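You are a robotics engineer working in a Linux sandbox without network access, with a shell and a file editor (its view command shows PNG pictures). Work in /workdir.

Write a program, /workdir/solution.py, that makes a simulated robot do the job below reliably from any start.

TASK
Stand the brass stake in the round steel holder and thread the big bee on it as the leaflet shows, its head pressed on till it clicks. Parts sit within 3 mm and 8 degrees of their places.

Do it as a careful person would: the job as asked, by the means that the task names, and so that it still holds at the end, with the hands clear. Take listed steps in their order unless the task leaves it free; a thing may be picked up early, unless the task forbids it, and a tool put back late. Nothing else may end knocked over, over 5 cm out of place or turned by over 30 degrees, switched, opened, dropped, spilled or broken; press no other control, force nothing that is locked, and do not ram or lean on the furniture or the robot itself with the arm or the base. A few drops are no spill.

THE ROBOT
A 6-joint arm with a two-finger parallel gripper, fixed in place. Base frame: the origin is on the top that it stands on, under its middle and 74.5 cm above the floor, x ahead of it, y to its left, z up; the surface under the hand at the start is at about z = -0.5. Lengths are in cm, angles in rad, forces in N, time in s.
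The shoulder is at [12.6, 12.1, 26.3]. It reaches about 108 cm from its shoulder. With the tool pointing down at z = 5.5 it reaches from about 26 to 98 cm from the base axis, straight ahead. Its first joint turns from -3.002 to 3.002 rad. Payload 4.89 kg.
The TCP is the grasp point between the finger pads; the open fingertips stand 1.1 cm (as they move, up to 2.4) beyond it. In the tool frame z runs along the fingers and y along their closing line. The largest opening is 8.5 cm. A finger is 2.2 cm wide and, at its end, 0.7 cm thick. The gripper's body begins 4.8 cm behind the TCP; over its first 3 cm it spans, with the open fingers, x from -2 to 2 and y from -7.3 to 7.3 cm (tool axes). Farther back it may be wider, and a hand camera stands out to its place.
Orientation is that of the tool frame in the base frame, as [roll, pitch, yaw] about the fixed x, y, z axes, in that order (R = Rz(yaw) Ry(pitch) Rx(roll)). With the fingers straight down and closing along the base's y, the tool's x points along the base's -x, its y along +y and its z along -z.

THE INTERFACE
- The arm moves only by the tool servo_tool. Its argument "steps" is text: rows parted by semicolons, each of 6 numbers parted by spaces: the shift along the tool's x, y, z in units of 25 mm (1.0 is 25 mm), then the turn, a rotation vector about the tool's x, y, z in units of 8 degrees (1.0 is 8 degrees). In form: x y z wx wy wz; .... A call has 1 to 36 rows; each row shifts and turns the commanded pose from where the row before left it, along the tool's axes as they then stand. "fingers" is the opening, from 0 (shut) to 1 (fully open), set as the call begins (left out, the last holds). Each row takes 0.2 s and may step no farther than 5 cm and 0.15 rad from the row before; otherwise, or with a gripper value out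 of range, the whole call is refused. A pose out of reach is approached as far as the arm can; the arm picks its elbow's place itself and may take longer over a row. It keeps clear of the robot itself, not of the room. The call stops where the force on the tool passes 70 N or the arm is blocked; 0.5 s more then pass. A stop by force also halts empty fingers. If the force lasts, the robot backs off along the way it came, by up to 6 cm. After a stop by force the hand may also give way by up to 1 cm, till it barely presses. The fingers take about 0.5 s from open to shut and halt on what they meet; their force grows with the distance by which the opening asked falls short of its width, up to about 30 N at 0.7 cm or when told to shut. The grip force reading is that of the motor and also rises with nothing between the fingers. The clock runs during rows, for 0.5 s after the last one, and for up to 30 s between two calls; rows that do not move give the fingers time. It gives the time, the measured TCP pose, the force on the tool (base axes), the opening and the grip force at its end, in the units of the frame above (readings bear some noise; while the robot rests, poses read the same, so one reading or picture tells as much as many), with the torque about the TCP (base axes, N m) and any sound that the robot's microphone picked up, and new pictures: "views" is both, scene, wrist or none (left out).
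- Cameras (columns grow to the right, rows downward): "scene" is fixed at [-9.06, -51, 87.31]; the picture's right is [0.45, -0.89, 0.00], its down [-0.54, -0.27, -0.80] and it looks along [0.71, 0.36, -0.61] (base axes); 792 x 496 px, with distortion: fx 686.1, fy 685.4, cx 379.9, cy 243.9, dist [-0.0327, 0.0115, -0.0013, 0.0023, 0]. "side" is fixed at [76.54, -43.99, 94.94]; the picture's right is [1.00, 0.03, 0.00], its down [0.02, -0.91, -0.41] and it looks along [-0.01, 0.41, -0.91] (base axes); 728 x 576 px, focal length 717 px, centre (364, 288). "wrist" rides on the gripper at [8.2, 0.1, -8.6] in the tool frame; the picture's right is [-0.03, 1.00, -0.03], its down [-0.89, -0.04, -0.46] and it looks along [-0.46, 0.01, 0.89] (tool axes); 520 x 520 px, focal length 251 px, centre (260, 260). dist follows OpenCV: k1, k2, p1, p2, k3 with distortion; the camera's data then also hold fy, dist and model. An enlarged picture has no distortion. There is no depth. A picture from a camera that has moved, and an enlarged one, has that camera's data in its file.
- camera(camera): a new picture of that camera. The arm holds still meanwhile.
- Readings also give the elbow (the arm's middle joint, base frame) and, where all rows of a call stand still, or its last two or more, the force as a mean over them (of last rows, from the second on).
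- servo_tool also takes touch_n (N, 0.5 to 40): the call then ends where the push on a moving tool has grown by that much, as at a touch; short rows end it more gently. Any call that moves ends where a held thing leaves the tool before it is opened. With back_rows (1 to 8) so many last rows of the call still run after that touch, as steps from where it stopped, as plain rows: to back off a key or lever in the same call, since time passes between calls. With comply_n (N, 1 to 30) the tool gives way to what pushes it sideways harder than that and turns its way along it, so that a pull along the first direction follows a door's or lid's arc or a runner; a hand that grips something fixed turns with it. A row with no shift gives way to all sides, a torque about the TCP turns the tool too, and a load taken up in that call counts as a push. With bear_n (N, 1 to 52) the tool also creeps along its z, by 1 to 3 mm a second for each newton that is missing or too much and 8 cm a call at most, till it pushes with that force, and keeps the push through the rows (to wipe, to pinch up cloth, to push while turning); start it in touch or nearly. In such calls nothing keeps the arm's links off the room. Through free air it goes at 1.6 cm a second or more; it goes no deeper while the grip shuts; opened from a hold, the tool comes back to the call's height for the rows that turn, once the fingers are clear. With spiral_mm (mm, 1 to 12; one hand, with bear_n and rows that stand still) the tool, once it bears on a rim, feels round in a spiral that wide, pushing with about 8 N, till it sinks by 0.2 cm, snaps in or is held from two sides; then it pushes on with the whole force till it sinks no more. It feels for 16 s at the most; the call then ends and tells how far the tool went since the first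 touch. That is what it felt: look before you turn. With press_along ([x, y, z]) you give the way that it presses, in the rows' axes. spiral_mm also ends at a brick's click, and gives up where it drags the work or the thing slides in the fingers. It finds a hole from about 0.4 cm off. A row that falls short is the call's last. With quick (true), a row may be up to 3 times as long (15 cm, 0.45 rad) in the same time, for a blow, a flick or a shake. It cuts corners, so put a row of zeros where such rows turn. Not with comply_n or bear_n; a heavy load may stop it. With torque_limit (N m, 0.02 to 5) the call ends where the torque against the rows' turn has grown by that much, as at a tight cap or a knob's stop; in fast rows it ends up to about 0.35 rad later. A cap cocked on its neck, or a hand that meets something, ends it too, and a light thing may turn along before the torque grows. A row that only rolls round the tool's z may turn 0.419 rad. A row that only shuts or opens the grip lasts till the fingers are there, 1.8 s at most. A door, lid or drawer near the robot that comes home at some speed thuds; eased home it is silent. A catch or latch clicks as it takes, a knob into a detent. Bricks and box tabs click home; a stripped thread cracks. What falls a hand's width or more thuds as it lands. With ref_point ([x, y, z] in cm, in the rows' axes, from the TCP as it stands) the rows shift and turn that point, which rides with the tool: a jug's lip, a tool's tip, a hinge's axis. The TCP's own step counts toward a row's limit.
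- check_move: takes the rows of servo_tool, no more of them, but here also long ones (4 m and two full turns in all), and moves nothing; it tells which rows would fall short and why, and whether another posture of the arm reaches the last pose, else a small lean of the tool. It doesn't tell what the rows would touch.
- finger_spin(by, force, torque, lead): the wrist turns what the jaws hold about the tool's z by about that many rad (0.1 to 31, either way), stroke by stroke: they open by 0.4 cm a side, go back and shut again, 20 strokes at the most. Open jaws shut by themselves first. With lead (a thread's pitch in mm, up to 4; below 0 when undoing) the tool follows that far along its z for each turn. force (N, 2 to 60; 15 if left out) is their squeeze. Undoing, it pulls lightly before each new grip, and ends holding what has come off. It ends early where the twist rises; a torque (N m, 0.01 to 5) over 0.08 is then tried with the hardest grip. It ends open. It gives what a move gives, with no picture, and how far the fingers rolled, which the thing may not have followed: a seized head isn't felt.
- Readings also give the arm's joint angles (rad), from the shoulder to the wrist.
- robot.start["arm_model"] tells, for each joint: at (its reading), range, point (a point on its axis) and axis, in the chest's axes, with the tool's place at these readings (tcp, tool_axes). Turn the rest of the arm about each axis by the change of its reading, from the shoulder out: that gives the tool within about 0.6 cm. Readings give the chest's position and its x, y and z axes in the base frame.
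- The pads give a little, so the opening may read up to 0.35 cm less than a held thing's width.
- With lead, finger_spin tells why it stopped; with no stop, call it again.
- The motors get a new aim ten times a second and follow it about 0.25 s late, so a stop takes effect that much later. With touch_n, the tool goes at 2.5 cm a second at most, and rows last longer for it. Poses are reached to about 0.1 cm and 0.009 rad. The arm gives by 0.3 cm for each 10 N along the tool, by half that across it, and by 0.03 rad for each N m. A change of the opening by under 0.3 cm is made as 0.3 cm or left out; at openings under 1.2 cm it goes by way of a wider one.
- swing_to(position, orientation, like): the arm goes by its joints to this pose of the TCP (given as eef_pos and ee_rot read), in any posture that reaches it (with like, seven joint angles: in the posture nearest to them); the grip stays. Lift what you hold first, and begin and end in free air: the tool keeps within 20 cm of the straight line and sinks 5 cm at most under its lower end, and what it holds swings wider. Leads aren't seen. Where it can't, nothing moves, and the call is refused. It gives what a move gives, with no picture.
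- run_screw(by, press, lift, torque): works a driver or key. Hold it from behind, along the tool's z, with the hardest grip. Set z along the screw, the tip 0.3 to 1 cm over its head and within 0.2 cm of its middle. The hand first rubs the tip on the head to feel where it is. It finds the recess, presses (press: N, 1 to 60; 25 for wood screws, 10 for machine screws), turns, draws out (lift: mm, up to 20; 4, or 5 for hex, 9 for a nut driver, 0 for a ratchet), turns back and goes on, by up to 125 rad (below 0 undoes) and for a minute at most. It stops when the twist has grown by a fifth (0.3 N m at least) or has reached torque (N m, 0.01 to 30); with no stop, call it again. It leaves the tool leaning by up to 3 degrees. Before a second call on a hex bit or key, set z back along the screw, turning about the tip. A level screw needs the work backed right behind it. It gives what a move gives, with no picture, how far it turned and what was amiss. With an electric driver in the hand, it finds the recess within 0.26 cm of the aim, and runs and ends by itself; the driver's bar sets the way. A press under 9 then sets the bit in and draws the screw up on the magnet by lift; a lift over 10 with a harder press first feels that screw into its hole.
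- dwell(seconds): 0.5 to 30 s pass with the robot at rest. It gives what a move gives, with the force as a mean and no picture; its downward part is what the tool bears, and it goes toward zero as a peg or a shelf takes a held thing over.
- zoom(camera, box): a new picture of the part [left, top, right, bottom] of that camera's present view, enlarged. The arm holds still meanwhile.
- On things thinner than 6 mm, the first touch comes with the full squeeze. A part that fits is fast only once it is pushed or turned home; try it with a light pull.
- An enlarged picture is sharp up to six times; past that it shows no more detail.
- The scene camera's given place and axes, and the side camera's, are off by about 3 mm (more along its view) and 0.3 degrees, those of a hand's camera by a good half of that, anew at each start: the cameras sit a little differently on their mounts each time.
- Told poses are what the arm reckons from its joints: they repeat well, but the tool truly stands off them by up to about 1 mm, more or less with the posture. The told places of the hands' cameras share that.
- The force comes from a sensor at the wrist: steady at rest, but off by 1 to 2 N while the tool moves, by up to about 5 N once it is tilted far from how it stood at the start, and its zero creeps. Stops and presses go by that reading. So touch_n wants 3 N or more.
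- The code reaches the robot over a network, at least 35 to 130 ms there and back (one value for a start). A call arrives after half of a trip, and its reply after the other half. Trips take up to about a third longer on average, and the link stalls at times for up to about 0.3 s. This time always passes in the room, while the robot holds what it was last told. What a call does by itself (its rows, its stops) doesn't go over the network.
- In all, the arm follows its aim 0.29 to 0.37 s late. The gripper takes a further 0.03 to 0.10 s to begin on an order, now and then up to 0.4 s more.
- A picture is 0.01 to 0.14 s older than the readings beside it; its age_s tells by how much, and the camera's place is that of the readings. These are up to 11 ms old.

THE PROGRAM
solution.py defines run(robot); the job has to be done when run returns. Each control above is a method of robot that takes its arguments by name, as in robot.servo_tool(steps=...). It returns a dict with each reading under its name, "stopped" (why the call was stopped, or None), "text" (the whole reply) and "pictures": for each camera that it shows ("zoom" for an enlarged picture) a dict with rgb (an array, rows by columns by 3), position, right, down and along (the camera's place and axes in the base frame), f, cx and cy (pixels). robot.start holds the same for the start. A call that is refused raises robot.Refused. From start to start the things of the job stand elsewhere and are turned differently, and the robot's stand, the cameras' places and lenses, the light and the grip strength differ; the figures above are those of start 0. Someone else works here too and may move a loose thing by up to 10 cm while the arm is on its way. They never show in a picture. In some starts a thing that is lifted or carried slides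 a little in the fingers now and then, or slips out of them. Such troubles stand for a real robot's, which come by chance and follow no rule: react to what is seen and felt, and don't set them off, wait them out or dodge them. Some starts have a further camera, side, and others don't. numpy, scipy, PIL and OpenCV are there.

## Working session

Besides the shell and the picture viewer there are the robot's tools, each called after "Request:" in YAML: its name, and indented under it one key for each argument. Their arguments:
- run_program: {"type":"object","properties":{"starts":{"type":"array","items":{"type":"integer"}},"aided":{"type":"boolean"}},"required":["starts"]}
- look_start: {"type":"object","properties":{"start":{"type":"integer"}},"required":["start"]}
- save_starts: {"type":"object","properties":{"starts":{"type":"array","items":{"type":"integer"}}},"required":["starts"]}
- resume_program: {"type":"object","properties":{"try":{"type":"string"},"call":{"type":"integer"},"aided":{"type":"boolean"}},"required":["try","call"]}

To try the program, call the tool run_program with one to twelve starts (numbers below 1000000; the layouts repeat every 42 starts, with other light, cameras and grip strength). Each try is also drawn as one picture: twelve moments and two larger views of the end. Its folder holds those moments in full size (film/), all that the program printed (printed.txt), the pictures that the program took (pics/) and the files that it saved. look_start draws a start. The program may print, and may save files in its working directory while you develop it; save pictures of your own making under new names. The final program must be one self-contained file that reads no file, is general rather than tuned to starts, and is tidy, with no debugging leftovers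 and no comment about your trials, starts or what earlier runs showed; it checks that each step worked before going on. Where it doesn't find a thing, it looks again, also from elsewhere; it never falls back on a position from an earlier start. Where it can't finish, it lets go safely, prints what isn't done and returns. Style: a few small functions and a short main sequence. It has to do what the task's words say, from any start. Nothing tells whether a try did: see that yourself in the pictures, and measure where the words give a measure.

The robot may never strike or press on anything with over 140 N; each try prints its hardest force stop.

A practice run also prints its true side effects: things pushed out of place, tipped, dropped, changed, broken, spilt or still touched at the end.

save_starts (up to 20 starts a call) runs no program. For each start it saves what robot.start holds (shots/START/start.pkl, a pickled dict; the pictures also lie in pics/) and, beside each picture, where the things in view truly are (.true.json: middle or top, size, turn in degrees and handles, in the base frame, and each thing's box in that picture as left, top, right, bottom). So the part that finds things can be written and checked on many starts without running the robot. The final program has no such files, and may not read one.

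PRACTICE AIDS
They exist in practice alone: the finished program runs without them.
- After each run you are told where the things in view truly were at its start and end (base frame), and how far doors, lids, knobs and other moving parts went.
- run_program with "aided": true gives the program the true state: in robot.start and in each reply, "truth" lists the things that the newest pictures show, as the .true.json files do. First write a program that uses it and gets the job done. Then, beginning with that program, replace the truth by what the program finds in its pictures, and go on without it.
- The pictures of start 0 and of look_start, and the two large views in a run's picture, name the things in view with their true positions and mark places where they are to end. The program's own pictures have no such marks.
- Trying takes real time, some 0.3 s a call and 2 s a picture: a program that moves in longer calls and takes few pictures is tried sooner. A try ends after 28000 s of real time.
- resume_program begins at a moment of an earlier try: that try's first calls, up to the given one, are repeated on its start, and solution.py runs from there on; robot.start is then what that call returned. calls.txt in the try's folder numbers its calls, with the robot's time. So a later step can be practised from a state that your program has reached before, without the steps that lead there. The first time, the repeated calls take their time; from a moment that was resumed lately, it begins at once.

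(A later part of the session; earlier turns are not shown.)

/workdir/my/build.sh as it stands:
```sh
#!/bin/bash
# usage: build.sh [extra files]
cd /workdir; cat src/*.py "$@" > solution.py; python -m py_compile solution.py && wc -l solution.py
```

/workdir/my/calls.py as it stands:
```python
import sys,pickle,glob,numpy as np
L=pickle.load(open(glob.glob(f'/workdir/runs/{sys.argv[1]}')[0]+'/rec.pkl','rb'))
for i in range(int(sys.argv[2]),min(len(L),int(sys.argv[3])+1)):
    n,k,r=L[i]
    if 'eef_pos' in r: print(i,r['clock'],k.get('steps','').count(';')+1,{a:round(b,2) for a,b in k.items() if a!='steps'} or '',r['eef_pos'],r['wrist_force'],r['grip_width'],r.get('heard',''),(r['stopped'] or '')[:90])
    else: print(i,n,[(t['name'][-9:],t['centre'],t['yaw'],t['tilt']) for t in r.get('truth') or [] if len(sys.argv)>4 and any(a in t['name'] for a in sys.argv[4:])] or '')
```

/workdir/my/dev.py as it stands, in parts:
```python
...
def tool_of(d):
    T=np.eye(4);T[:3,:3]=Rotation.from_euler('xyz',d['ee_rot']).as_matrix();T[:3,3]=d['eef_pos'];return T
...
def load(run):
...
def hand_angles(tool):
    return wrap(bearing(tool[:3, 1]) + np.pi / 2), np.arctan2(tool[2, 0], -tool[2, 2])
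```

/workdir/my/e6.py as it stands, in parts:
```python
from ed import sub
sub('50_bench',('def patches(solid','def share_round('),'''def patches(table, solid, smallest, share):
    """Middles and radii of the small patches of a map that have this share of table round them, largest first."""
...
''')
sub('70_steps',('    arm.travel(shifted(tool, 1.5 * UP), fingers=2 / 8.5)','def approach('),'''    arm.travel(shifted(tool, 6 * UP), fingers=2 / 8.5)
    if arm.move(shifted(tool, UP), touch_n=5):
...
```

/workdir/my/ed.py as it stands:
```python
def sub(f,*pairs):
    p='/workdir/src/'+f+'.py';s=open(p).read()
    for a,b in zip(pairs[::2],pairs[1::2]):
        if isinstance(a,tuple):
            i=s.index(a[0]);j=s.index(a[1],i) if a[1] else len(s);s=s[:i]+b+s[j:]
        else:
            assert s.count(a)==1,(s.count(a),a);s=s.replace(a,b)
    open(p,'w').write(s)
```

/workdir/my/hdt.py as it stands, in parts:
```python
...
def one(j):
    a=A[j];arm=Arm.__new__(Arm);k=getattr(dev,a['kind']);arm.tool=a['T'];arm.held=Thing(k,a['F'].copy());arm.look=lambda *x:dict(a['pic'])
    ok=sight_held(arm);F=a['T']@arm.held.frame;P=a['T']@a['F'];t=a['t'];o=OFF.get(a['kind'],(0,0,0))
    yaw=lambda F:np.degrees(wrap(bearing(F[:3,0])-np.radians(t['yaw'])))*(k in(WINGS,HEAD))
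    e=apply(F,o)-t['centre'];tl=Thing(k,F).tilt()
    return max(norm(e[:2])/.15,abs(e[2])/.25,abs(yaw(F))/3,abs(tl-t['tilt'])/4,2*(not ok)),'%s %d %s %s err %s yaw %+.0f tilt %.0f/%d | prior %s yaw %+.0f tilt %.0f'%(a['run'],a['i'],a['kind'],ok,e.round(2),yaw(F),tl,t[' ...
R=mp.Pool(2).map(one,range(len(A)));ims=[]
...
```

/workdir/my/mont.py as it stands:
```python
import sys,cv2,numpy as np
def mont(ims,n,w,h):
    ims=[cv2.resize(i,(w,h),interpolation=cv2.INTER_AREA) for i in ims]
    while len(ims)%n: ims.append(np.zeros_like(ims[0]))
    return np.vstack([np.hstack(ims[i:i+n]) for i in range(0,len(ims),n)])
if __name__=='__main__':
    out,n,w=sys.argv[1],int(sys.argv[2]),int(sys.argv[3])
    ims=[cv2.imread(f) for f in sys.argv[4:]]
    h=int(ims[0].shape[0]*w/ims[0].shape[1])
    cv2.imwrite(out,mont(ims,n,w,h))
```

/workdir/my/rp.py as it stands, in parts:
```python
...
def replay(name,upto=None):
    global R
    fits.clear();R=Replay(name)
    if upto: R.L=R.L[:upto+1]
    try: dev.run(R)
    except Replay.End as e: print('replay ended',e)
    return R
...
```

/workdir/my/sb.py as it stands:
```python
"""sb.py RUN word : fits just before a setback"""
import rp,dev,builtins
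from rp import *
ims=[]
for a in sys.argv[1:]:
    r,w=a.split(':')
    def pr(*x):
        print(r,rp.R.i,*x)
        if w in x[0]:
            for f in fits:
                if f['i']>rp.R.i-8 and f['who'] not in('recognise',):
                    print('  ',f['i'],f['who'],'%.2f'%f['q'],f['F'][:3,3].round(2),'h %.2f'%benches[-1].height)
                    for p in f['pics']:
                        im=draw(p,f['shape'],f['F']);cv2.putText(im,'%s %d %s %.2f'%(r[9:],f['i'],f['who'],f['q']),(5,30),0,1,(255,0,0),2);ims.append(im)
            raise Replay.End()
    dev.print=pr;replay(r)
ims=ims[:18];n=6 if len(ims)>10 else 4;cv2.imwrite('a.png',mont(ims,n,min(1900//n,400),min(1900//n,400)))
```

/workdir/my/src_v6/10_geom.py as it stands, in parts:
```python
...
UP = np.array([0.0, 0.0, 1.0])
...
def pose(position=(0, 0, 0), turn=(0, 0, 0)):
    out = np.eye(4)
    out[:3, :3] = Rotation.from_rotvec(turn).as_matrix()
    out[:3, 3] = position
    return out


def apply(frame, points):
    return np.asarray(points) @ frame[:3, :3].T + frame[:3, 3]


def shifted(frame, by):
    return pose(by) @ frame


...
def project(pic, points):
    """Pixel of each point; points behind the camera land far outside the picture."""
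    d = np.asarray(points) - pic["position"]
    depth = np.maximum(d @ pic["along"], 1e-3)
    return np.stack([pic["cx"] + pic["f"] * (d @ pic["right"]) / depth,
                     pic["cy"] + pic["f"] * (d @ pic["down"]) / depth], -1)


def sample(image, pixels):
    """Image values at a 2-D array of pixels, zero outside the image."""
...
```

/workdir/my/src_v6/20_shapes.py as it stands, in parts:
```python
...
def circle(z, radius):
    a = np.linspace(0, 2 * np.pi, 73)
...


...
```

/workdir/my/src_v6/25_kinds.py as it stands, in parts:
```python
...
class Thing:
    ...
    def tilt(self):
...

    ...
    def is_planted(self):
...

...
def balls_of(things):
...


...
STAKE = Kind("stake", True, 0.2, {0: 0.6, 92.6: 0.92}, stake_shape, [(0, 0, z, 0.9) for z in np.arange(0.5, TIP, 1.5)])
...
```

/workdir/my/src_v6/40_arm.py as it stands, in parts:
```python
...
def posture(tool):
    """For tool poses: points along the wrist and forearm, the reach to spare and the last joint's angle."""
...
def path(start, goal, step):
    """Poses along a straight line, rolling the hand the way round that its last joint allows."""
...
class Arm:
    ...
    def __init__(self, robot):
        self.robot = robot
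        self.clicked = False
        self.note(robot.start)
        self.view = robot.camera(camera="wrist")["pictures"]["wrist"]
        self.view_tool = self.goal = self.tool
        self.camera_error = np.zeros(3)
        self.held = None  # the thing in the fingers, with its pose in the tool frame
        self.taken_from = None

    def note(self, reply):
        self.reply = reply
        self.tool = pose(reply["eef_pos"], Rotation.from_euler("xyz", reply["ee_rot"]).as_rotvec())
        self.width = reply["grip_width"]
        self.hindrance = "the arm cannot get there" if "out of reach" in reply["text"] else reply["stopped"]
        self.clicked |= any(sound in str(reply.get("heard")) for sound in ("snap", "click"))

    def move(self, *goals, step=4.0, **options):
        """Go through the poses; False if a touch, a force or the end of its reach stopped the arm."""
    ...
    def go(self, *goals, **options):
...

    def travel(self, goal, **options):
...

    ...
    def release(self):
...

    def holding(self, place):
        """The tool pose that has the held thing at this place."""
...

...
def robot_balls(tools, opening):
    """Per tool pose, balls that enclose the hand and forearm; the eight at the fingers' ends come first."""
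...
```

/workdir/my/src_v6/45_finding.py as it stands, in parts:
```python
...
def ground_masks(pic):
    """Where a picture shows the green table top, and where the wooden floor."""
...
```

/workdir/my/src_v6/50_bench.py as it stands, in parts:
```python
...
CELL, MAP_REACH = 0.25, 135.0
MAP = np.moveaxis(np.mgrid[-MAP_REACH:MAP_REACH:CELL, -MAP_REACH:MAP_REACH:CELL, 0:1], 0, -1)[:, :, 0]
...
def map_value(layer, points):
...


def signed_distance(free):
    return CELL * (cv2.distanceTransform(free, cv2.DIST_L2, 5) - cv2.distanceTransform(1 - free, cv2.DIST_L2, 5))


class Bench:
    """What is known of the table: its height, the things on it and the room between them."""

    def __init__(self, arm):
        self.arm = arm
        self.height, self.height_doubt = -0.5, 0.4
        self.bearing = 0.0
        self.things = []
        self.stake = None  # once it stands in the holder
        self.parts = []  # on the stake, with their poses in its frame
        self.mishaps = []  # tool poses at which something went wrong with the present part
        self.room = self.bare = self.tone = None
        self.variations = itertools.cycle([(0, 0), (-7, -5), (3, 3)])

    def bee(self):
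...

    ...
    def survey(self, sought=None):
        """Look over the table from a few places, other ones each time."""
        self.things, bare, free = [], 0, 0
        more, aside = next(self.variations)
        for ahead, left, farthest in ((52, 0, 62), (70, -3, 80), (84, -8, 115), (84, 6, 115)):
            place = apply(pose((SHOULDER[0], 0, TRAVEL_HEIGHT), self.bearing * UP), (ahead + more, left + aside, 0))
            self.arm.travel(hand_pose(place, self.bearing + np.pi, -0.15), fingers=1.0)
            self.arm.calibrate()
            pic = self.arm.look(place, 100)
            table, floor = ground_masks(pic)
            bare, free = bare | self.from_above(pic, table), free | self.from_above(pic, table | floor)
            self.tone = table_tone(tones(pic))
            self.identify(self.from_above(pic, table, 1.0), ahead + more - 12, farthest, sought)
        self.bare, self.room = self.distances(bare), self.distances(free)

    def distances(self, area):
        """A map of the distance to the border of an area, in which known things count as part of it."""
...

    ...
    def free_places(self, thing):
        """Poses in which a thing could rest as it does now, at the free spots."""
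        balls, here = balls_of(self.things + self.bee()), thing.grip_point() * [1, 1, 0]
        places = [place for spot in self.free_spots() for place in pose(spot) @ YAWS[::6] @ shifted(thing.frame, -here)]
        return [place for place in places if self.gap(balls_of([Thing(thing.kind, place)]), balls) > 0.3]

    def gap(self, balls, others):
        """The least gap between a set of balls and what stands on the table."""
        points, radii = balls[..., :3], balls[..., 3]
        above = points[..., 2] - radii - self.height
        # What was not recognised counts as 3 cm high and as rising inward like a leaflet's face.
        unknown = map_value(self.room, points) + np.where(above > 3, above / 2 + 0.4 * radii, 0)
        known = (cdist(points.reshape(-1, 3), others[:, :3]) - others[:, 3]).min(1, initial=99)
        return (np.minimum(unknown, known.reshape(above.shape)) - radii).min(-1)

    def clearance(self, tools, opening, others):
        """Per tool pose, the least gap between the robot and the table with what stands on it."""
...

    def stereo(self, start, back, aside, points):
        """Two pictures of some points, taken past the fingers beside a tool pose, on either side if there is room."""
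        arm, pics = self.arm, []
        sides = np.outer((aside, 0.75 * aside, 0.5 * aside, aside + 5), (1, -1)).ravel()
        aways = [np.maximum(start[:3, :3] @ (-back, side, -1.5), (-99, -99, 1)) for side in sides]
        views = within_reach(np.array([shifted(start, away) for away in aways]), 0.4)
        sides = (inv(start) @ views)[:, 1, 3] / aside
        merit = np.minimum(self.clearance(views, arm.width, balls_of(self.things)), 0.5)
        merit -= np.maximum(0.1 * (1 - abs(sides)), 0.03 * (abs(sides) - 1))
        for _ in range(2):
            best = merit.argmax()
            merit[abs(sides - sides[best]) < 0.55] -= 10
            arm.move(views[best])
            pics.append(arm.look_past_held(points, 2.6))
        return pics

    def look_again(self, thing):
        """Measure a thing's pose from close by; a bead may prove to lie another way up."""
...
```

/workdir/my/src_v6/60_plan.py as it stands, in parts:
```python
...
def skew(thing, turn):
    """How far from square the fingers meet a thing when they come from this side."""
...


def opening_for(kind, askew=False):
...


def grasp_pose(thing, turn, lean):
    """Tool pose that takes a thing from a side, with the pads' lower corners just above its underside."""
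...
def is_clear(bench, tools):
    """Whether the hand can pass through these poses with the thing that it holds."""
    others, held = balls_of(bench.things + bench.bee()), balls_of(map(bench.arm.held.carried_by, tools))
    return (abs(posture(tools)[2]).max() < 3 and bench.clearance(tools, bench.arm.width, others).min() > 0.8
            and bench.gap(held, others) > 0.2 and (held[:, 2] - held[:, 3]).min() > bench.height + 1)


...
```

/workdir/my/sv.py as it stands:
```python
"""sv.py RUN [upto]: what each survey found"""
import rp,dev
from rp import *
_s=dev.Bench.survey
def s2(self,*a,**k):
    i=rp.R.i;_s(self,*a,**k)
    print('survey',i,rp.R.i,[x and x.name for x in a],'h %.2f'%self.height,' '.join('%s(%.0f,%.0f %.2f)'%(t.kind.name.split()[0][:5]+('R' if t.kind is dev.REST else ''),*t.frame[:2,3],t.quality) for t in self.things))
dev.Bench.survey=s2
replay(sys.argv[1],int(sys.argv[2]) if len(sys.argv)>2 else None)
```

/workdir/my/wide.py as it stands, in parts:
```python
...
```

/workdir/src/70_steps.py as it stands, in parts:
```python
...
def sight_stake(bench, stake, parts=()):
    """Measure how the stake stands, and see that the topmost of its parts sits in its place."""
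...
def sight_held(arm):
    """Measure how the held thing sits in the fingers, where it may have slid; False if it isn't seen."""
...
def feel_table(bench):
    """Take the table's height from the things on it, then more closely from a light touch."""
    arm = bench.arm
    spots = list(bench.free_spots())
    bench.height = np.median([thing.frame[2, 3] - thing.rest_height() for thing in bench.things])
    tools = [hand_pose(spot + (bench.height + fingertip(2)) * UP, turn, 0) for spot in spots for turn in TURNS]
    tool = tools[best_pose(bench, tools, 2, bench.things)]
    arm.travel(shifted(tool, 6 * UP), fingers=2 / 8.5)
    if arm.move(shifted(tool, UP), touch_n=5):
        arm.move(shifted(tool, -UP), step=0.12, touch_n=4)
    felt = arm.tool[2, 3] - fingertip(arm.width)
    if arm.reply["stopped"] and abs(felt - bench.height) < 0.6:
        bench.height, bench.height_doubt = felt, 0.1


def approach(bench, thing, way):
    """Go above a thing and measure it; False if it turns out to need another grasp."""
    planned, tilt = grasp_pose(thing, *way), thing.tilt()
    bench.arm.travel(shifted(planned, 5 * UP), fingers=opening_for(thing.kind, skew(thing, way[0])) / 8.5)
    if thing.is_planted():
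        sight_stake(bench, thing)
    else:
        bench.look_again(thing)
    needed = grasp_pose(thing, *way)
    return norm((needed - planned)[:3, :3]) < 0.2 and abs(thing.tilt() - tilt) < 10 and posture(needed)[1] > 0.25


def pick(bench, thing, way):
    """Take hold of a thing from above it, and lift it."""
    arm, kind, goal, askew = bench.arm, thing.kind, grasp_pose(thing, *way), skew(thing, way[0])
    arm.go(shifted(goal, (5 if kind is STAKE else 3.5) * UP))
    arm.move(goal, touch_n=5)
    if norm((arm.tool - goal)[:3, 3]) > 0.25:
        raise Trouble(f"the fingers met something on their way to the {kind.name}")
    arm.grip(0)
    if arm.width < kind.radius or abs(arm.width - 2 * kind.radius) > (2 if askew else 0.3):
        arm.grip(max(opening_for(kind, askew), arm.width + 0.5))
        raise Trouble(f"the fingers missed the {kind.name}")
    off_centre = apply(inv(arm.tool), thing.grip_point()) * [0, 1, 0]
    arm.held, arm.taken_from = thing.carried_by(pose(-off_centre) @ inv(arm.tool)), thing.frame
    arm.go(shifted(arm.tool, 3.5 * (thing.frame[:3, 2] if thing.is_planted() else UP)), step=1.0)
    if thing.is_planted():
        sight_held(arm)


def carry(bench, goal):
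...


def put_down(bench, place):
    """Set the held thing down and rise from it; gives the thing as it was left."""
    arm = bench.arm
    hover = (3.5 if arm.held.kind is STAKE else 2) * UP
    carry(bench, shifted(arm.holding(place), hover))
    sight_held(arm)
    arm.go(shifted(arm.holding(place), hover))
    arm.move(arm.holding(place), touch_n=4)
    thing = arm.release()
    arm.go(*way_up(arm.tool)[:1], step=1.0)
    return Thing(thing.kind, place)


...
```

View /workdir/runs/030_start113/pics/000_scene.png

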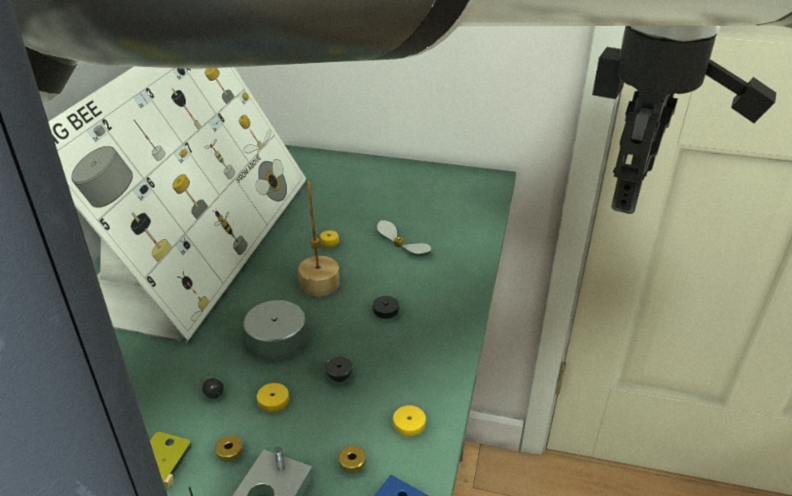

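```bash
cd /workdir/my; cat > pd.py <<'E'
import rp,dev
from rp import *
_p=dev.plan;_d=dev.put_down
def p2(b,t,e):
    w,s=_p(b,t,e)
    if s is not None:
        T=s@inv(t.frame)@grasp_pose(t,*w)
        print(rp.R.i,'plan',t.kind.name,'tilt %.0f'%t.tilt(),np.degrees(w),'there',T[:3,3],np.degrees(hand_angles(T)),'clear',b.clearance(T[None],3.9,balls_of(b.things+b.bee())),posture(T)[0][1])
    return w,s
def d2(b,place):
    T=b.arm.holding(place);print(rp.R.i,'  put',T[:3,3],np.degrees(hand_angles(T)),'clear',b.clearance(T[None],3.9,balls_of(b.things+b.bee())),posture(T)[0][1],T[2,1]);return _d(b,place)
dev.plan=p2;dev.put_down=d2
replay(sys.argv[1],int(sys.argv[2]))
E
SRC=/workdir/my/src_v4 python pd.py 027_start109 290
```

```text
38 plan wings tilt 0 [180.  10.] there [ 21.088 -72.376   2.069] [103.205  10.   ] clear [2.561] [  8.316 -67.081  27.605]
45   put [ 21.092 -72.389   2.   ] [102.884  10.199] clear [2.49] [  8.348 -67.184  27.555] -0.0015674886564084514
51 plan head tilt 90 [  0. -40.] there [  1.662 -59.97    1.837] [96.305 50.044] clear [2.509] [ -8.112 -69.26   24.885]
58   put [  1.636 -60.004   1.842] [95.379 50.013] clear [2.502] [ -8.456 -69.278  24.912] 0.0038501859765054484
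Setback: the head slipped out of the fingers.
262 plan head tilt 108 [  0. -10.] there [ 13.568 -71.747   2.038] [ 74.931 -10.   ] clear [3.576] [  1.987 -56.917  24.165]
269   put [ 13.603 -71.701   2.068] [ 74.582 -10.145] clear [3.559] [  2.298 -56.971  24.187] -0.012828114900939207
275 plan head tilt 108 [  0. -40.] there [  2.926 -59.69    1.308] [140.161  68.045] clear [0.687] [  6.707 -68.927  18.849]
282   put [  2.914 -59.739   1.29 ] [138.82  68.56] clear [0.092] [  6.428 -69.568  18.741] 0.0014207246901648503
replay ended 291 zoom
```

```bash
cd /workdir/my; python - <<'E'
from dev import *
L=pickle.load(open('/workdir/runs/027_start109/rec.pkl','rb'))
T=tool_of(L[286][2]);print(robot_balls(T[None],2.4)[8:]);print(L[286][2]['text']);print(L[285][2]['text'])
seen={}
for n,k,r in L[:286]:
    for t in r.get('truth') or []: seen[t['name']]=t
for t in seen.values(): print({k:v for k,v in t.items() if k in('name','centre','size','yaw')})
print(L[0][2]['arm_model'])
E
cat rec.py
```

```text
[]
clock: 436.4
eef_pos: [2.83, -60.54, 2.12]
ee_rot: [-3.052, -1.26, 2.201]
wrist_force: [-3.6, -4.1, 1.7]
moment: [-0.03, -0.28, -0.69]
grip_width: 2.36
grasp_force: 37.0
joint angles: [-1.588, 1.258, 0.0, 0.873, 0.967, 2.271, -0.243]
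elbow: [6.01, -40.39, 39.38]
joints allow a turn about the tool's z of: [3.316, -2.793]
the forearm leant on something, up to 64 N
chest position: [0.01, 0.03, 26.29]
chest axes: [[1.0, 0.0, 0.0], [0.0, 1.0, -0.0017], [0.0, 0.0017, 1.0]]
hardest press of base, trunk or arm so far: 49 N
clock: 434.7
eef_pos: [2.75, -59.96, 3.23]
ee_rot: [-3.103, -1.279, 2.25]
wrist_force: [-3.6, -3.7, 1.8]
moment: [-0.06, -0.27, -0.68]
grip_width: 2.36
grasp_force: 36.2
joint angles: [-1.588, 1.239, 0.0, 0.89, 0.941, 2.269, -0.243]
elbow: [6.01, -40.2, 40.2]
joints allow a turn about the tool's z of: [3.316, -2.793]
chest position: [0.01, -0.01, 26.29]
chest axes: [[1.0, 0.0, 0.0], [0.0, 1.0, -0.0001], [0.0, 0.0001, 1.0]]
{'name': 'round steel holder', 'centre': [2.9, -78.8, 1.0], 'size': [7.6, 7.6, 3.4], 'yaw': 72.0}
{'name': 'brass stake', 'centre': [2.6, -78.9, 7.9], 'size': [1.2, 1.2, 16.0], 'yaw': -122.0}
{'name': 'tapered tail bead', 'centre': [2.6, -78.8, 7.9], 'size': [3.2, 3.2, 2.0], 'yaw': 168.0}
{'name': 'flat bead', 'centre': [2.5, -78.9, 9.5], 'size': [3.6, 3.6, 1.1], 'yaw': 50.0}
{'name': 'pair of large wings', 'centre': [3.2, -79.1, 12.9], 'size': [10.9, 3.0, 1.3], 'yaw': -99.0}
{'name': 'barrel bead', 'centre': [2.3, -79.0, 14.2], 'size': [2.9, 2.9, 1.6], 'yaw': -150.0}
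{'name': 'bee head', 'centre': [1.5, -58.5, 3.2], 'size': [2.4, 2.4, 3.4], 'yaw': -148.0}
{'name': 'cutter leaflet', 'centre': [35.0, -27.6, 12.6], 'size': [42.0, 19.3, 26.5], 'yaw': -86.0}
{'name': 'can strip', 'centre': [19.8, -35.3, 0.6], 'size': [20.6, 4.2, 0.1], 'yaw': -78.0}
{'name': 'strip rest', 'centre': [19.8, -35.3, -0.1], 'size': [12.0, 4.8, 1.2], 'yaw': -78.0}
{'name': 'round punch', 'centre': [4.2, -20.3, 2.3], 'size': [1.9, 1.9, 5.0], 'yaw': -86.0}
{'name': 'cutter die', 'centre': [8.7, -36.5, 1.8], 'size': [21.6, 5.6, 5.0], 'yaw': -86.0}
{'name': 'thumb nut', 'centre': [19.1, -52.7, 0.0], 'size': [2.8, 2.8, 1.4], 'yaw': 20.0}
{'name': 'guide plate', 'centre': [-5.2, -38.0, 0.0], 'size': [21.6, 4.6, 1.4], 'yaw': -90.0}
{'name': 'wooden stake rest', 'centre': [18.7, -81.5, 0.8], 'size': [5.6, 5.6, 3.0], 'yaw': -78.0}
{'name': 'bee leaflet', 'centre': [36.7, -78.6, 12.6], 'size': [42.0, 19.3, 26.5], 'yaw': -87.0}
{'at': [-1.40988, -0.1487, 0.0, 2.19719, 2.04797, 1.57027, -1.41023], 'range': [[-2.96706, 2.96706], [-1.65806, 1.95477], [0.0, 0.0], [0.03491, 2.86234], [-1.15192, 4.76475], [-2.96706, 2.96706], [-3.05433, 3.05433]], 'point': [[6.0, 0.0, 0.0], [19.62, 2.21, 0.0], [19.62, 2.21, 0.0], [5.68, 6.33, 42.03], [11.26, -28.03, 24.02], [23.8, -26.0, 24.02], [25.4, -35.87, 14.01]], 'axis': [[0.0, 0.0, 1.0], [0.9871, 0.1602, 0.0], [0.0, 0.0, 0.0], [0.9871, 0.1602, 0.0], [-0.9871, -0.1602, 0.0], [-0.1602, 0.9871, 0.0004], [0.0004, 0.0004, -1.0]], 'slides': [False, False, False, False, False, False, False], 'tcp': [25.41, -35.86, -0.19], 'tool_axes': [[-1.0, -0.0003, -0.0004], [-0.0003, 1.0, 0.0004], [0.0004, 0.0004, -1.0]]}


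import pickle, traceback, io, contextlib
np.set_printoptions(precision=2,suppress=True,linewidth=200)
class Recorder:
    def __init__(s,robot):
        s.r=robot; s.Refused=robot.Refused; s.log=[]; s.start=s.keep('start',{},robot.start)
    def keep(s,name,kw,reply):
        slim={k:v for k,v in reply.items() if k!='pictures'}
        slim['pictures']={c:{k:v for k,v in p.items() if k!='rgb'} for c,p in (reply.get('pictures') or {}).items()}
        s.log.append((name,kw,slim)); s.truth=reply.get('truth')
        return {k:v for k,v in reply.items() if k!='truth'}
    def __getattr__(s,name):
        return lambda **kw: s.keep(name,kw,getattr(s.r,name)(**kw))
plain_run=run
def run(robot):
    rec=Recorder(robot)
    try: plain_run(rec)
    finally: pickle.dump(rec.log,open('rec.pkl','wb'))
```

```bash
cd /workdir/my; python wide.py >/dev/null; cat > lm.py <<'E'
"""model gap vs true distance to the leaflets"""
from dev import *
W=pickle.load(open('wide.pkl','rb'))
def true_dist(lf,P):
    R=pose(lf['centre'],np.radians(lf['yaw'])*UP);q=apply(inv(R),P)
    tri=np.array([(-9.65,-13.25),(5.65,13.25),(9.65,-13.25)])
    pts=q[:,1:];d=np.full(len(q),1e9);ins=np.ones(len(q),bool)
    for a,b in zip(tri,np.roll(tri,-1,0)):
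        t=np.clip((pts-a)@(b-a)/((b-a)@(b-a)),0,1);d=np.minimum(d,norm(pts-a-t[:,None]*(b-a),axis=1));ins&=((b-a)[0]*(pts-a)[:,1]-(b-a)[1]*(pts-a)[:,0])<0
    return np.hypot(np.where(ins,0,d),np.maximum(abs(q[:,0])-21,0))
if __name__=='__main__':
  rng=np.random.default_rng(0);out=[];ims=[]
  for s,ps in sorted(W.items()):
    d=os.path.dirname(os.path.dirname(ps[0][0]))
    if not os.path.exists(d+'/rec.pkl') or int(d.split('/')[-1][:3])<22: continue
    L=pickle.load(open(d+'/rec.pkl','rb'));seen={}
    for n,k,r in L[:60]:
        for t in r.get('truth') or []: seen[t['name'],tuple(np.round(t['centre']))]=t
    lfs=[t for t in seen.values() if 'leaflet' in t['name']];h=lfs[0]['centre'][2]-13.25
    free=0
    for f,m in ps[:4]:
        p={k:np.array(v) for k,v in m.items()};p['rgb']=cv2.imread(f)[...,::-1];t,fl=ground_masks(p);free=free|sample(t|fl,project(p,MAP+h*UP))
    parts=[t for t in seen.values() if any(w in t['name'] for w in('bead','holder','stake','head','wings','nut'))]
    for t in parts: free[np.hypot(MAP[...,0]-t['centre'][0],MAP[...,1]-t['centre'][1])<min(t['size'][0]/2,4)+1]=1
    low=signed_distance(cv2.morphologyEx(free,cv2.MORPH_CLOSE,np.ones((5,5))))
    big=signed_distance(np.uint8(low>-6))-6
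    maps=[low]+[np.minimum(low,signed_distance(np.uint8(big>R))+R) for R in(10,14,18)]
    C=np.array([t['centre'] for t in parts]);P=C[rng.integers(len(C),size=40000)]+rng.uniform((-25,-25,9),(25,25,30),(40000,3))
    P=P[cdist(P[:,:2],C[:,:2]).min(1)<25]
    td=np.min([true_dist(l,P) for l in lfs],0)-4.3;above=P[:,2]-6.5-h;row=[]
    for m in maps:
        g=map_value(m,P)+np.where(above>3,above/2+2.6,0)-6.5
        row+=[td[g>0].min(),td[g>3].min(),(g[td>5]>0).mean()]
    out.append(row)
    if len(ims)<12 and s>=112:
        im=np.dstack([np.uint8(np.where(m>0,220,np.clip(120+5*m,0,255))) for m in (maps[0],maps[2],maps[3])])
        for l in lfs: cv2.polylines(im,[np.int32((apply(pose(l['centre'],np.radians(l['yaw'])*UP),[(21,9.65,0),(-21,9.65,0),(-21,-9.65,0),(21,-9.65,0)])[:,1::-1]+MAP_REACH)/CELL)],1,(0,0,255),2)
        for c in C: cv2.circle(im,tuple(np.int32((c[1::-1]+MAP_REACH)/CELL)),6,(0,150,0),-1)
        c=(C.mean(0)+MAP_REACH)/CELL;ims.append(cv2.getRectSubPix(im,(440,440),(c[1],c[0])))
  out=np.array(out);print(len(out));print(out.min(0));print(np.percentile(out,15,axis=0));print(np.median(out,0));cv2.imwrite('a.png',mont(ims,6,310,310))
E
python lm.py
```

```text
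54
[-4.3   -4.3    0.81  -2.576 -0.254  0.799 -0.936  1.555  0.79  -0.576  2.205  0.777]
[-4.3   -4.3    0.935 -1.507  0.99   0.927  0.794  3.539  0.923  1.016  3.8    0.911]
[-4.3   -4.3    0.956 -0.011  2.86   0.952  1.358  4.08   0.95   1.956  4.746  0.944]
```

View /workdir/my/a.png

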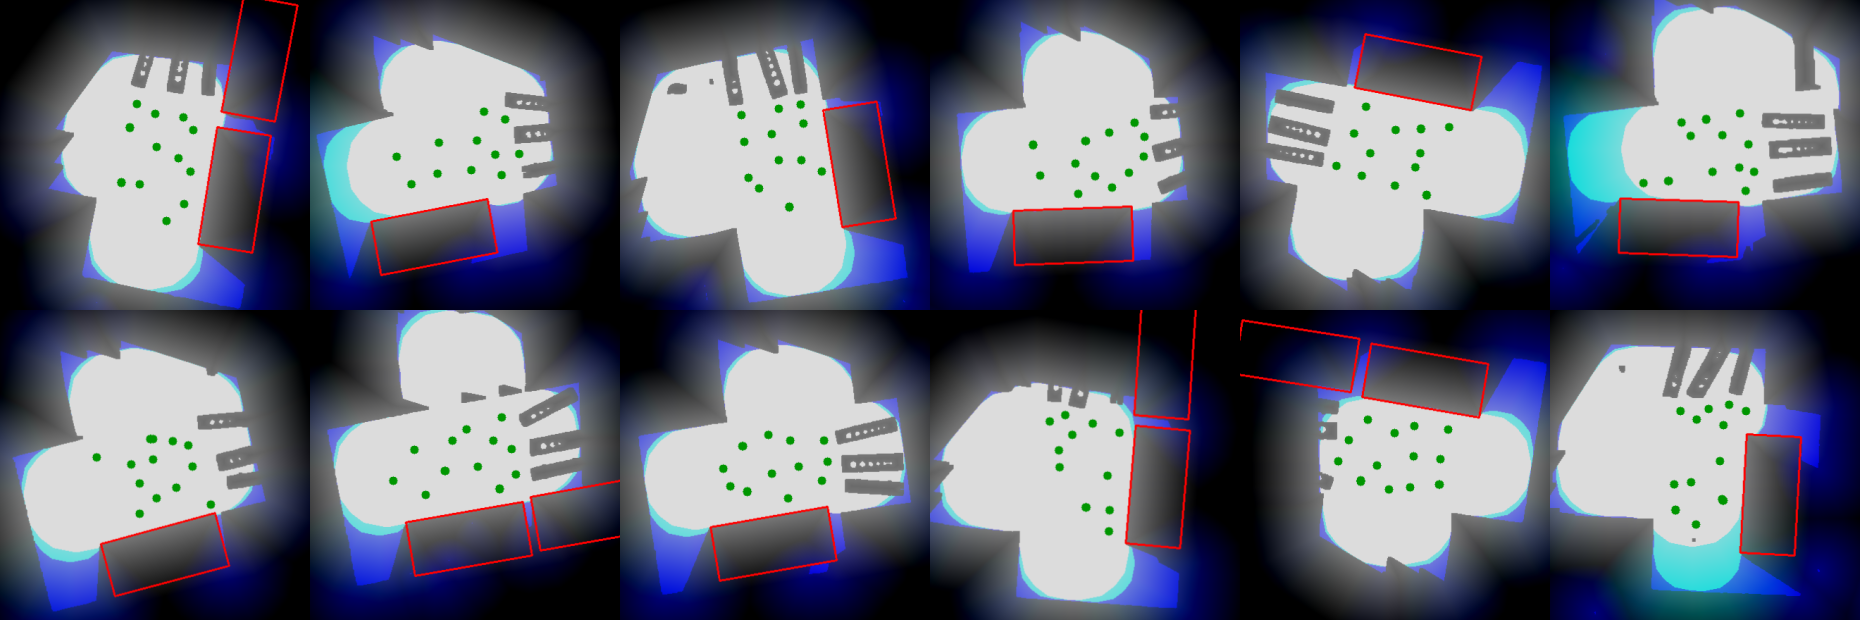

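```bash
cd /workdir/my; cat > e7.py <<'E'
from ed import sub
sub('50_bench','''def signed_distance(free):
    return CELL''','''def signed_distance(free):
    free = np.uint8(free)
    return CELL''','''class Bench:''','''def without_inlets(room):
    """A map of distances in which the narrow gaps beside large things, such as the leaflets, are closed."""
    to_large_things = signed_distance(room > -6) - 6
    return np.minimum(room, signed_distance(to_large_things > 13) + 13)


class Bench:''','self.room = self.bare = self.tone = None','self.bare = self.room = self.headroom = self.tone = None',
'''self.distances(bare), self.distances(free)
''','''self.distances(bare), self.distances(free)
        self.headroom = without_inlets(self.room)
''','if self.gap(balls_of([Thing(thing.kind, place)]), balls) > 0.3]','if self.gaps(balls_of([Thing(thing.kind, place)]), balls).min() > 0.3]',
('    def gap(self','    def stereo('),'''    def gaps(self, balls, others):
        """The gap between each ball and what stands on the table."""
        points, radii = balls[..., :3], balls[..., 3]
        above = points[..., 2] - radii - self.height
        # What was not recognised counts as 3 cm high and as rising inward like a leaflet's face.
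        unknown = np.where(above > 10, map_value(self.headroom, points), map_value(self.room, points))
        unknown += np.where(above > 3, above / 2 + 0.4 * radii, 0)
        known = (cdist(points.reshape(-1, 3), others[:, :3]) - others[:, 3]).min(1, initial=99)
        return np.minimum(unknown, known.reshape(above.shape)) - radii

    def clearance(self, tools, opening, others):
        """Per tool pose, the robot's least gap to the table and its things; far from the fingers it counts less."""
        balls = robot_balls(tools, opening)
        gaps = self.gaps(balls, others)
        gaps[:, 8:] = np.minimum(gaps[:, 8:], balls[:, 8:, 2] - balls[:, 8:, 3] - self.height)
        return (gaps / np.clip(norm(balls[..., :3] - tools[:, None, :3, 3], axis=-1) / 12, 1, 3)).min(1)

''')
sub('60_plan','bench.gap(held, others) > 0.2','bench.gaps(held, others).min() > 0.2')
sub('40_arm','''        self.clicked = False
        self.note''','''        self.clicked = self.leaning = False
        self.note''','''        self.clicked |=''','''        leant, self.leaning = self.leaning, "leant on" in reply["text"]
        if self.leaning and not leant:
            self.hindrance = "the arm touched something"
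        self.clicked |=''')
sub('70_steps',('    planned, tilt = grasp_pose','def pick('),'''    planned, tilt, opening = grasp_pose(thing, *way), thing.tilt(), opening_for(thing.kind, skew(thing, way[0]))
    bench.arm.travel(shifted(planned, 5 * UP), fingers=opening / 8.5)
    if thing.is_planted():
        sight_stake(bench, thing)
    else:
        bench.look_again(thing)
    needed = grasp_pose(thing, *way)
    roomy = bench.clearance(needed[None], opening, balls_of(bench.things + bench.bee()))[0] > -0.2
    alike = norm((needed - planned)[:3, :3]) < 0.2 and abs(thing.tilt() - tilt) < 10
    return roomy and alike and posture(needed)[1] > 0.25


''',('    arm = bench.arm\n    hover =','    thing = arm.release()\n    arm.go(*way_up'),'''    arm, goal = bench.arm, bench.arm.holding(place)
    hover = (3.5 if arm.held.kind is STAKE else 2) * UP
    carry(bench, shifted(goal, hover))
    sight_held(arm)
    goal = arm.holding(place) if arm.held.kind is STAKE else shifted(goal, (place - goal @ arm.held.frame)[:3, 3])
    arm.go(shifted(goal, hover))
    arm.move(goal, touch_n=4)
''')
E
python e7.py; grep -n "\.gap(" ../src/*.py *.py; cat plantest.py
```

```text
c1.py:11:print([round(float(b.gap(B[:,j:j+1],balls_of(b.things))[0]),1) for j in range(B.shape[1])])
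e2.py:13:            and bench.gap(held, others) > 0.2 and (held[:, 2] - held[:, 3]).min() > bench.height + 1)
e7.py:15:''','if self.gap(balls_of([Thing(thing.kind, place)]), balls) > 0.3]','if self.gaps(balls_of([Thing(thing.kind, place)]), balls).min() > 0.3]',
e7.py:34:sub('60_plan','bench.gap(held, others) > 0.2','bench.gaps(held, others).min() > 0.2')
"""plantest.py: planner on true layouts (known things only)"""
from dev import *
import dev,multiprocessing as mp
K={'round steel holder':HOLDER,'brass stake':STAKE,'tapered tail bead':TAIL,'flat bead':YELLOW,'pair of large wings':WINGS,'barrel bead':BARREL,'bee head':HEAD,'thumb nut':NUT}
def one(s):
    T=truth(s);b=Bench.__new__(Bench);b.things=[];b.stake=None;b.parts=[];b.mishaps=[]
    h=[t for t in T if t['name']=='round steel holder'][0];b.height=h['centre'][2]-1.7
    for t in T:
        k=K.get(t['name'])
        if not k: continue
        F=pose(t['centre'],np.radians(t['yaw'])*UP)
        F=F@pose((0,-.85,-.1)) if k is WINGS else F@pose(turn=(np.radians(t['tilt']),0,0))@pose((0,0,-.62)) if k is HEAD else F
        th=Thing(k,F);F[2,3]=b.height+th.rest_height();b.things.append(th)
        if k is STAKE: b.things.append(Thing(REST,shifted(F,.9*UP)))
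    sc=start(s)['pictures'];bare=0;free=0
    for c in ('scene','side'):
        if c in sc:
            tb,fl=ground_masks(sc[c]);bare=bare|b.from_above(sc[c],tb);free=free|b.from_above(sc[c],tb|fl)
    cl=lambda m:cv2.morphologyEx(m,cv2.MORPH_CLOSE,np.ones((21,21)))
    free[norm(MAP[...,:2]-[6,0],axis=-1)<norm(np.array(h['centre'][:2])-[6,0])-12]=1
    b.bare,b.room=b.distances(cl(bare)),b.distances(cl(free))
    out=[];t0=time.time()
    def fetch(th,early):
        b.things.remove(th);txt='';k=th.kind;seat=None
        for _ in range(5):
            way,stop=plan(b,th,early)
            if early and stop is None:
                b.things.append(th);txt+='?' if way is None else '';break
            if way is None: txt+='FAIL';break
            g=inv(th.frame)@grasp_pose(th,*way)
            if stop is None:
                o=seats(b,k);r=rating(b,b.socket()@o@g,opening_for(k),balls_of(b.things));seat=o[r.argmax()];P=b.socket()@seat
            else: P=stop
            if stop is not None or abs(way[1])>.5: txt+='%d>%d%s '%(round(np.degrees(way[1])),round(np.degrees(hand_angles(P@g)[1])),'s%d'%round(np.degrees(skew(th,way[0]))) if skew(th,way[0]) else '')
            if stop is None: break
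            th=Thing(k,stop)
        if txt: out.append((k.name[:1] if early else k.name[:1].upper())+':'+txt)
        return seat
    O=[STAKE,TAIL,YELLOW,YELLOW,YELLOW,WINGS,BARREL,HEAD]
    for n,k in enumerate(O):
        if n<2:
            for th in [t for t in b.things if t.kind in O[n+1:]]: fetch(th,True)
            out.append('')
        if not b.known(k): out.append(k.name[:1]+' unknown');seat=None
        else: seat=fetch(b.known(k)[0],False)
        if k is STAKE: b.stake=Thing(STAKE,b.socket())
        else: b.parts.append(Thing(k,seats(b,k)[0] if seat is None else seat))
    return '%d %.0fs '%(s,time.time()-t0)+'|'.join(out)
if __name__=='__main__':
    S=[int(a) for a in sys.argv[1:]] or sorted(int(os.path.basename(d)) for d in glob.glob('../shots/*'))
    for l in mp.Pool(os.cpu_count()).imap(one,S): print(l)
```

```bash
cd /workdir/my; sed -i 's/b.bare,b.room=b.distances(cl(bare)),b.distances(cl(free))/b.bare,b.room=b.distances(cl(bare)),b.distances(cl(free));b.headroom=without_inlets(b.room)/' plantest.py; timeout 570 python plantest.py 2>&1 | tr '\n' ';' | cut -c1-5000
```

```text
0 13s h:50>-40 ||;1 14s h:50>-40 ||;2 10s h:0>0 -40>50 ||;3 13s h:-30>60 ||;4 12s h:-30>60 ||;5 13s h:35>35s70 -40>50 |||Y:40>40 ;6 12s h:-30>60 ||;7 5s h:50>-40 ||S:-30>-30 ||Y:30>30 |Y:30>30 |Y:30>30 |W:30>30 |B:30>30 |H:30>30 ;8 11s h:-30>60 ||;9 13s h:-30>60 ||;10 15s h:0>0 -40>50 ||;11 16s h:0>0 50>-40 ||;12 15s w:45>45s20 ||;13 11s h:-40>50 ||;14 15s h:40>40s70 50>-40 ||;15 12s h:-30>60 ||;16 14s h:-30>60 ||;17 17s h:0>0 50>-40 ||;18 13s h:-40>50 ||;19 16s h:10>10 -40>50 ||;20 14s h:-10>-10s10 -40>50 ||;21 8s h:-30>60 ||;22 12s h:50>-40 ||;23 15s h:0>0 -40>50 ||;24 14s h:-40>50 ||;25 12s y:20>20 |w:20>20 |h:-30>60 ||;26 14s h:50>-40 ||;27 7s h:-30>60 ||;28 13s h:-40>50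 ||;29 14s h:-30>60 ||;30 14s h:-40>50 ||;31 14s h:-30>60 ||;32 14s h:-30>60 |||Y:35>35 ;33 15s h:-30>60 ||;34 11s h:10>10 50>-40 ||;35 17s w:30>30s20 |h:-30>60 ||;36 12s h:55>-35 ||;37 14s h:-40>50 ||;38 22s w:0>0 |b:0>0 |h:0>0 50>-40 ||;39 14s h:-30>60 ||;40 14s h:-30>60 ||;41 7s h:50>-40 ||;42 15s h:50>-40 ||;43 14s h:50>-40 ||;44 11s h:0>0 -40>50 ||;45 14s h:-30>60 ||;46 13s h:-30>60 ||;47 17s h:10>10 -40>50 ||;84 14s h:50>-40 ||;85 15s h:-30>60 ||;1000 13s h:10>10 50>-40 ||;1001 17s w:30>30s20 |h:-30>60 ||;50000 16s h:-10>-10s10 -40>50 ||;50001 6s h:-30>60 ||S:-30>-30 |;
```

```bash
cd /workdir/my; SRC=/workdir/my/src_v6 python sb.py 030_start120:"missed"; cd ..; my/build.sh my/rec.py; cp -r src my/src_v7
```

```text
030_start120 110 Setback: the fingers missed the yellow flat bead.
   103 sight_stake 0.77 [ 20.76 -78.04   0.49] h -0.11
   103 sight_part 0.76 [ 20.51 -78.11   8.48] h -0.11
   106 look_again 0.94 [ 29.53 -72.4    0.44] h -0.11
   106 look_again 0.94 [ 29.53 -72.4    0.44] h -0.11
   106 look_again 0.11 [ 29.63 -71.62   1.69] h -0.11
replay ended 
1296 solution.py
```

View /workdir/my/a.png

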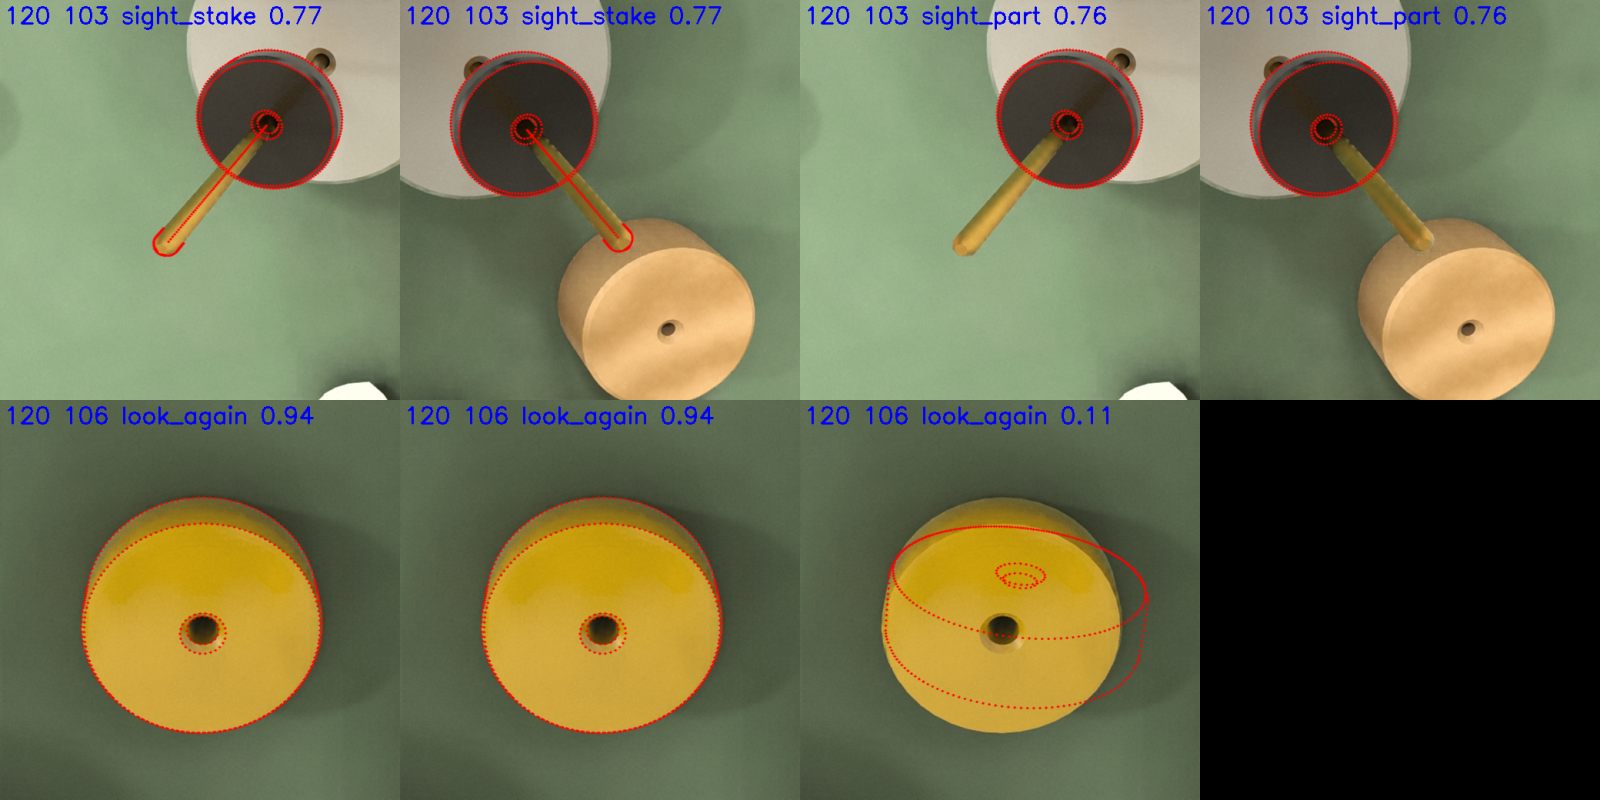

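```bash
cd /workdir/my; SRC=/workdir/my/src_v6 python sv.py 030_start120 150; python calls.py 030_start120 107 110
```

```text
survey 4 41 [] h -0.50 thumb(9,-60 0.73) yello(29,-72 0.93) barre(18,-69 0.82) black(7,-80 0.77) thumb(23,-60 0.69) tail(9,-72 0.59) holde(21,-78 0.93) stakeR(27,-87 0.81) stake(27,-87 0.85) yello(25,-93 0.93) wings(18,-95 0.83) head(10,-89 0.90)
Setback: the fingers missed the yellow flat bead.
replay ended 151 zoom
107 173.4 2  [29.5, -72.36, 5.81] [-0.4, -0.1, 1.0] 5.12  
108 175.7 2 {'touch_n': 5} [29.6, -72.45, 2.38] [0.3, -0.2, 0.9] 5.12  
109 177.3 2 {'fingers': 0.0} [29.59, -72.44, 2.36] [-0.2, 0.0, 0.9] 0.0  
110 178.8 2 {'fingers': 0.6} [29.59, -72.44, 2.36] [-0.2, 0.1, 0.7] 5.12  
```

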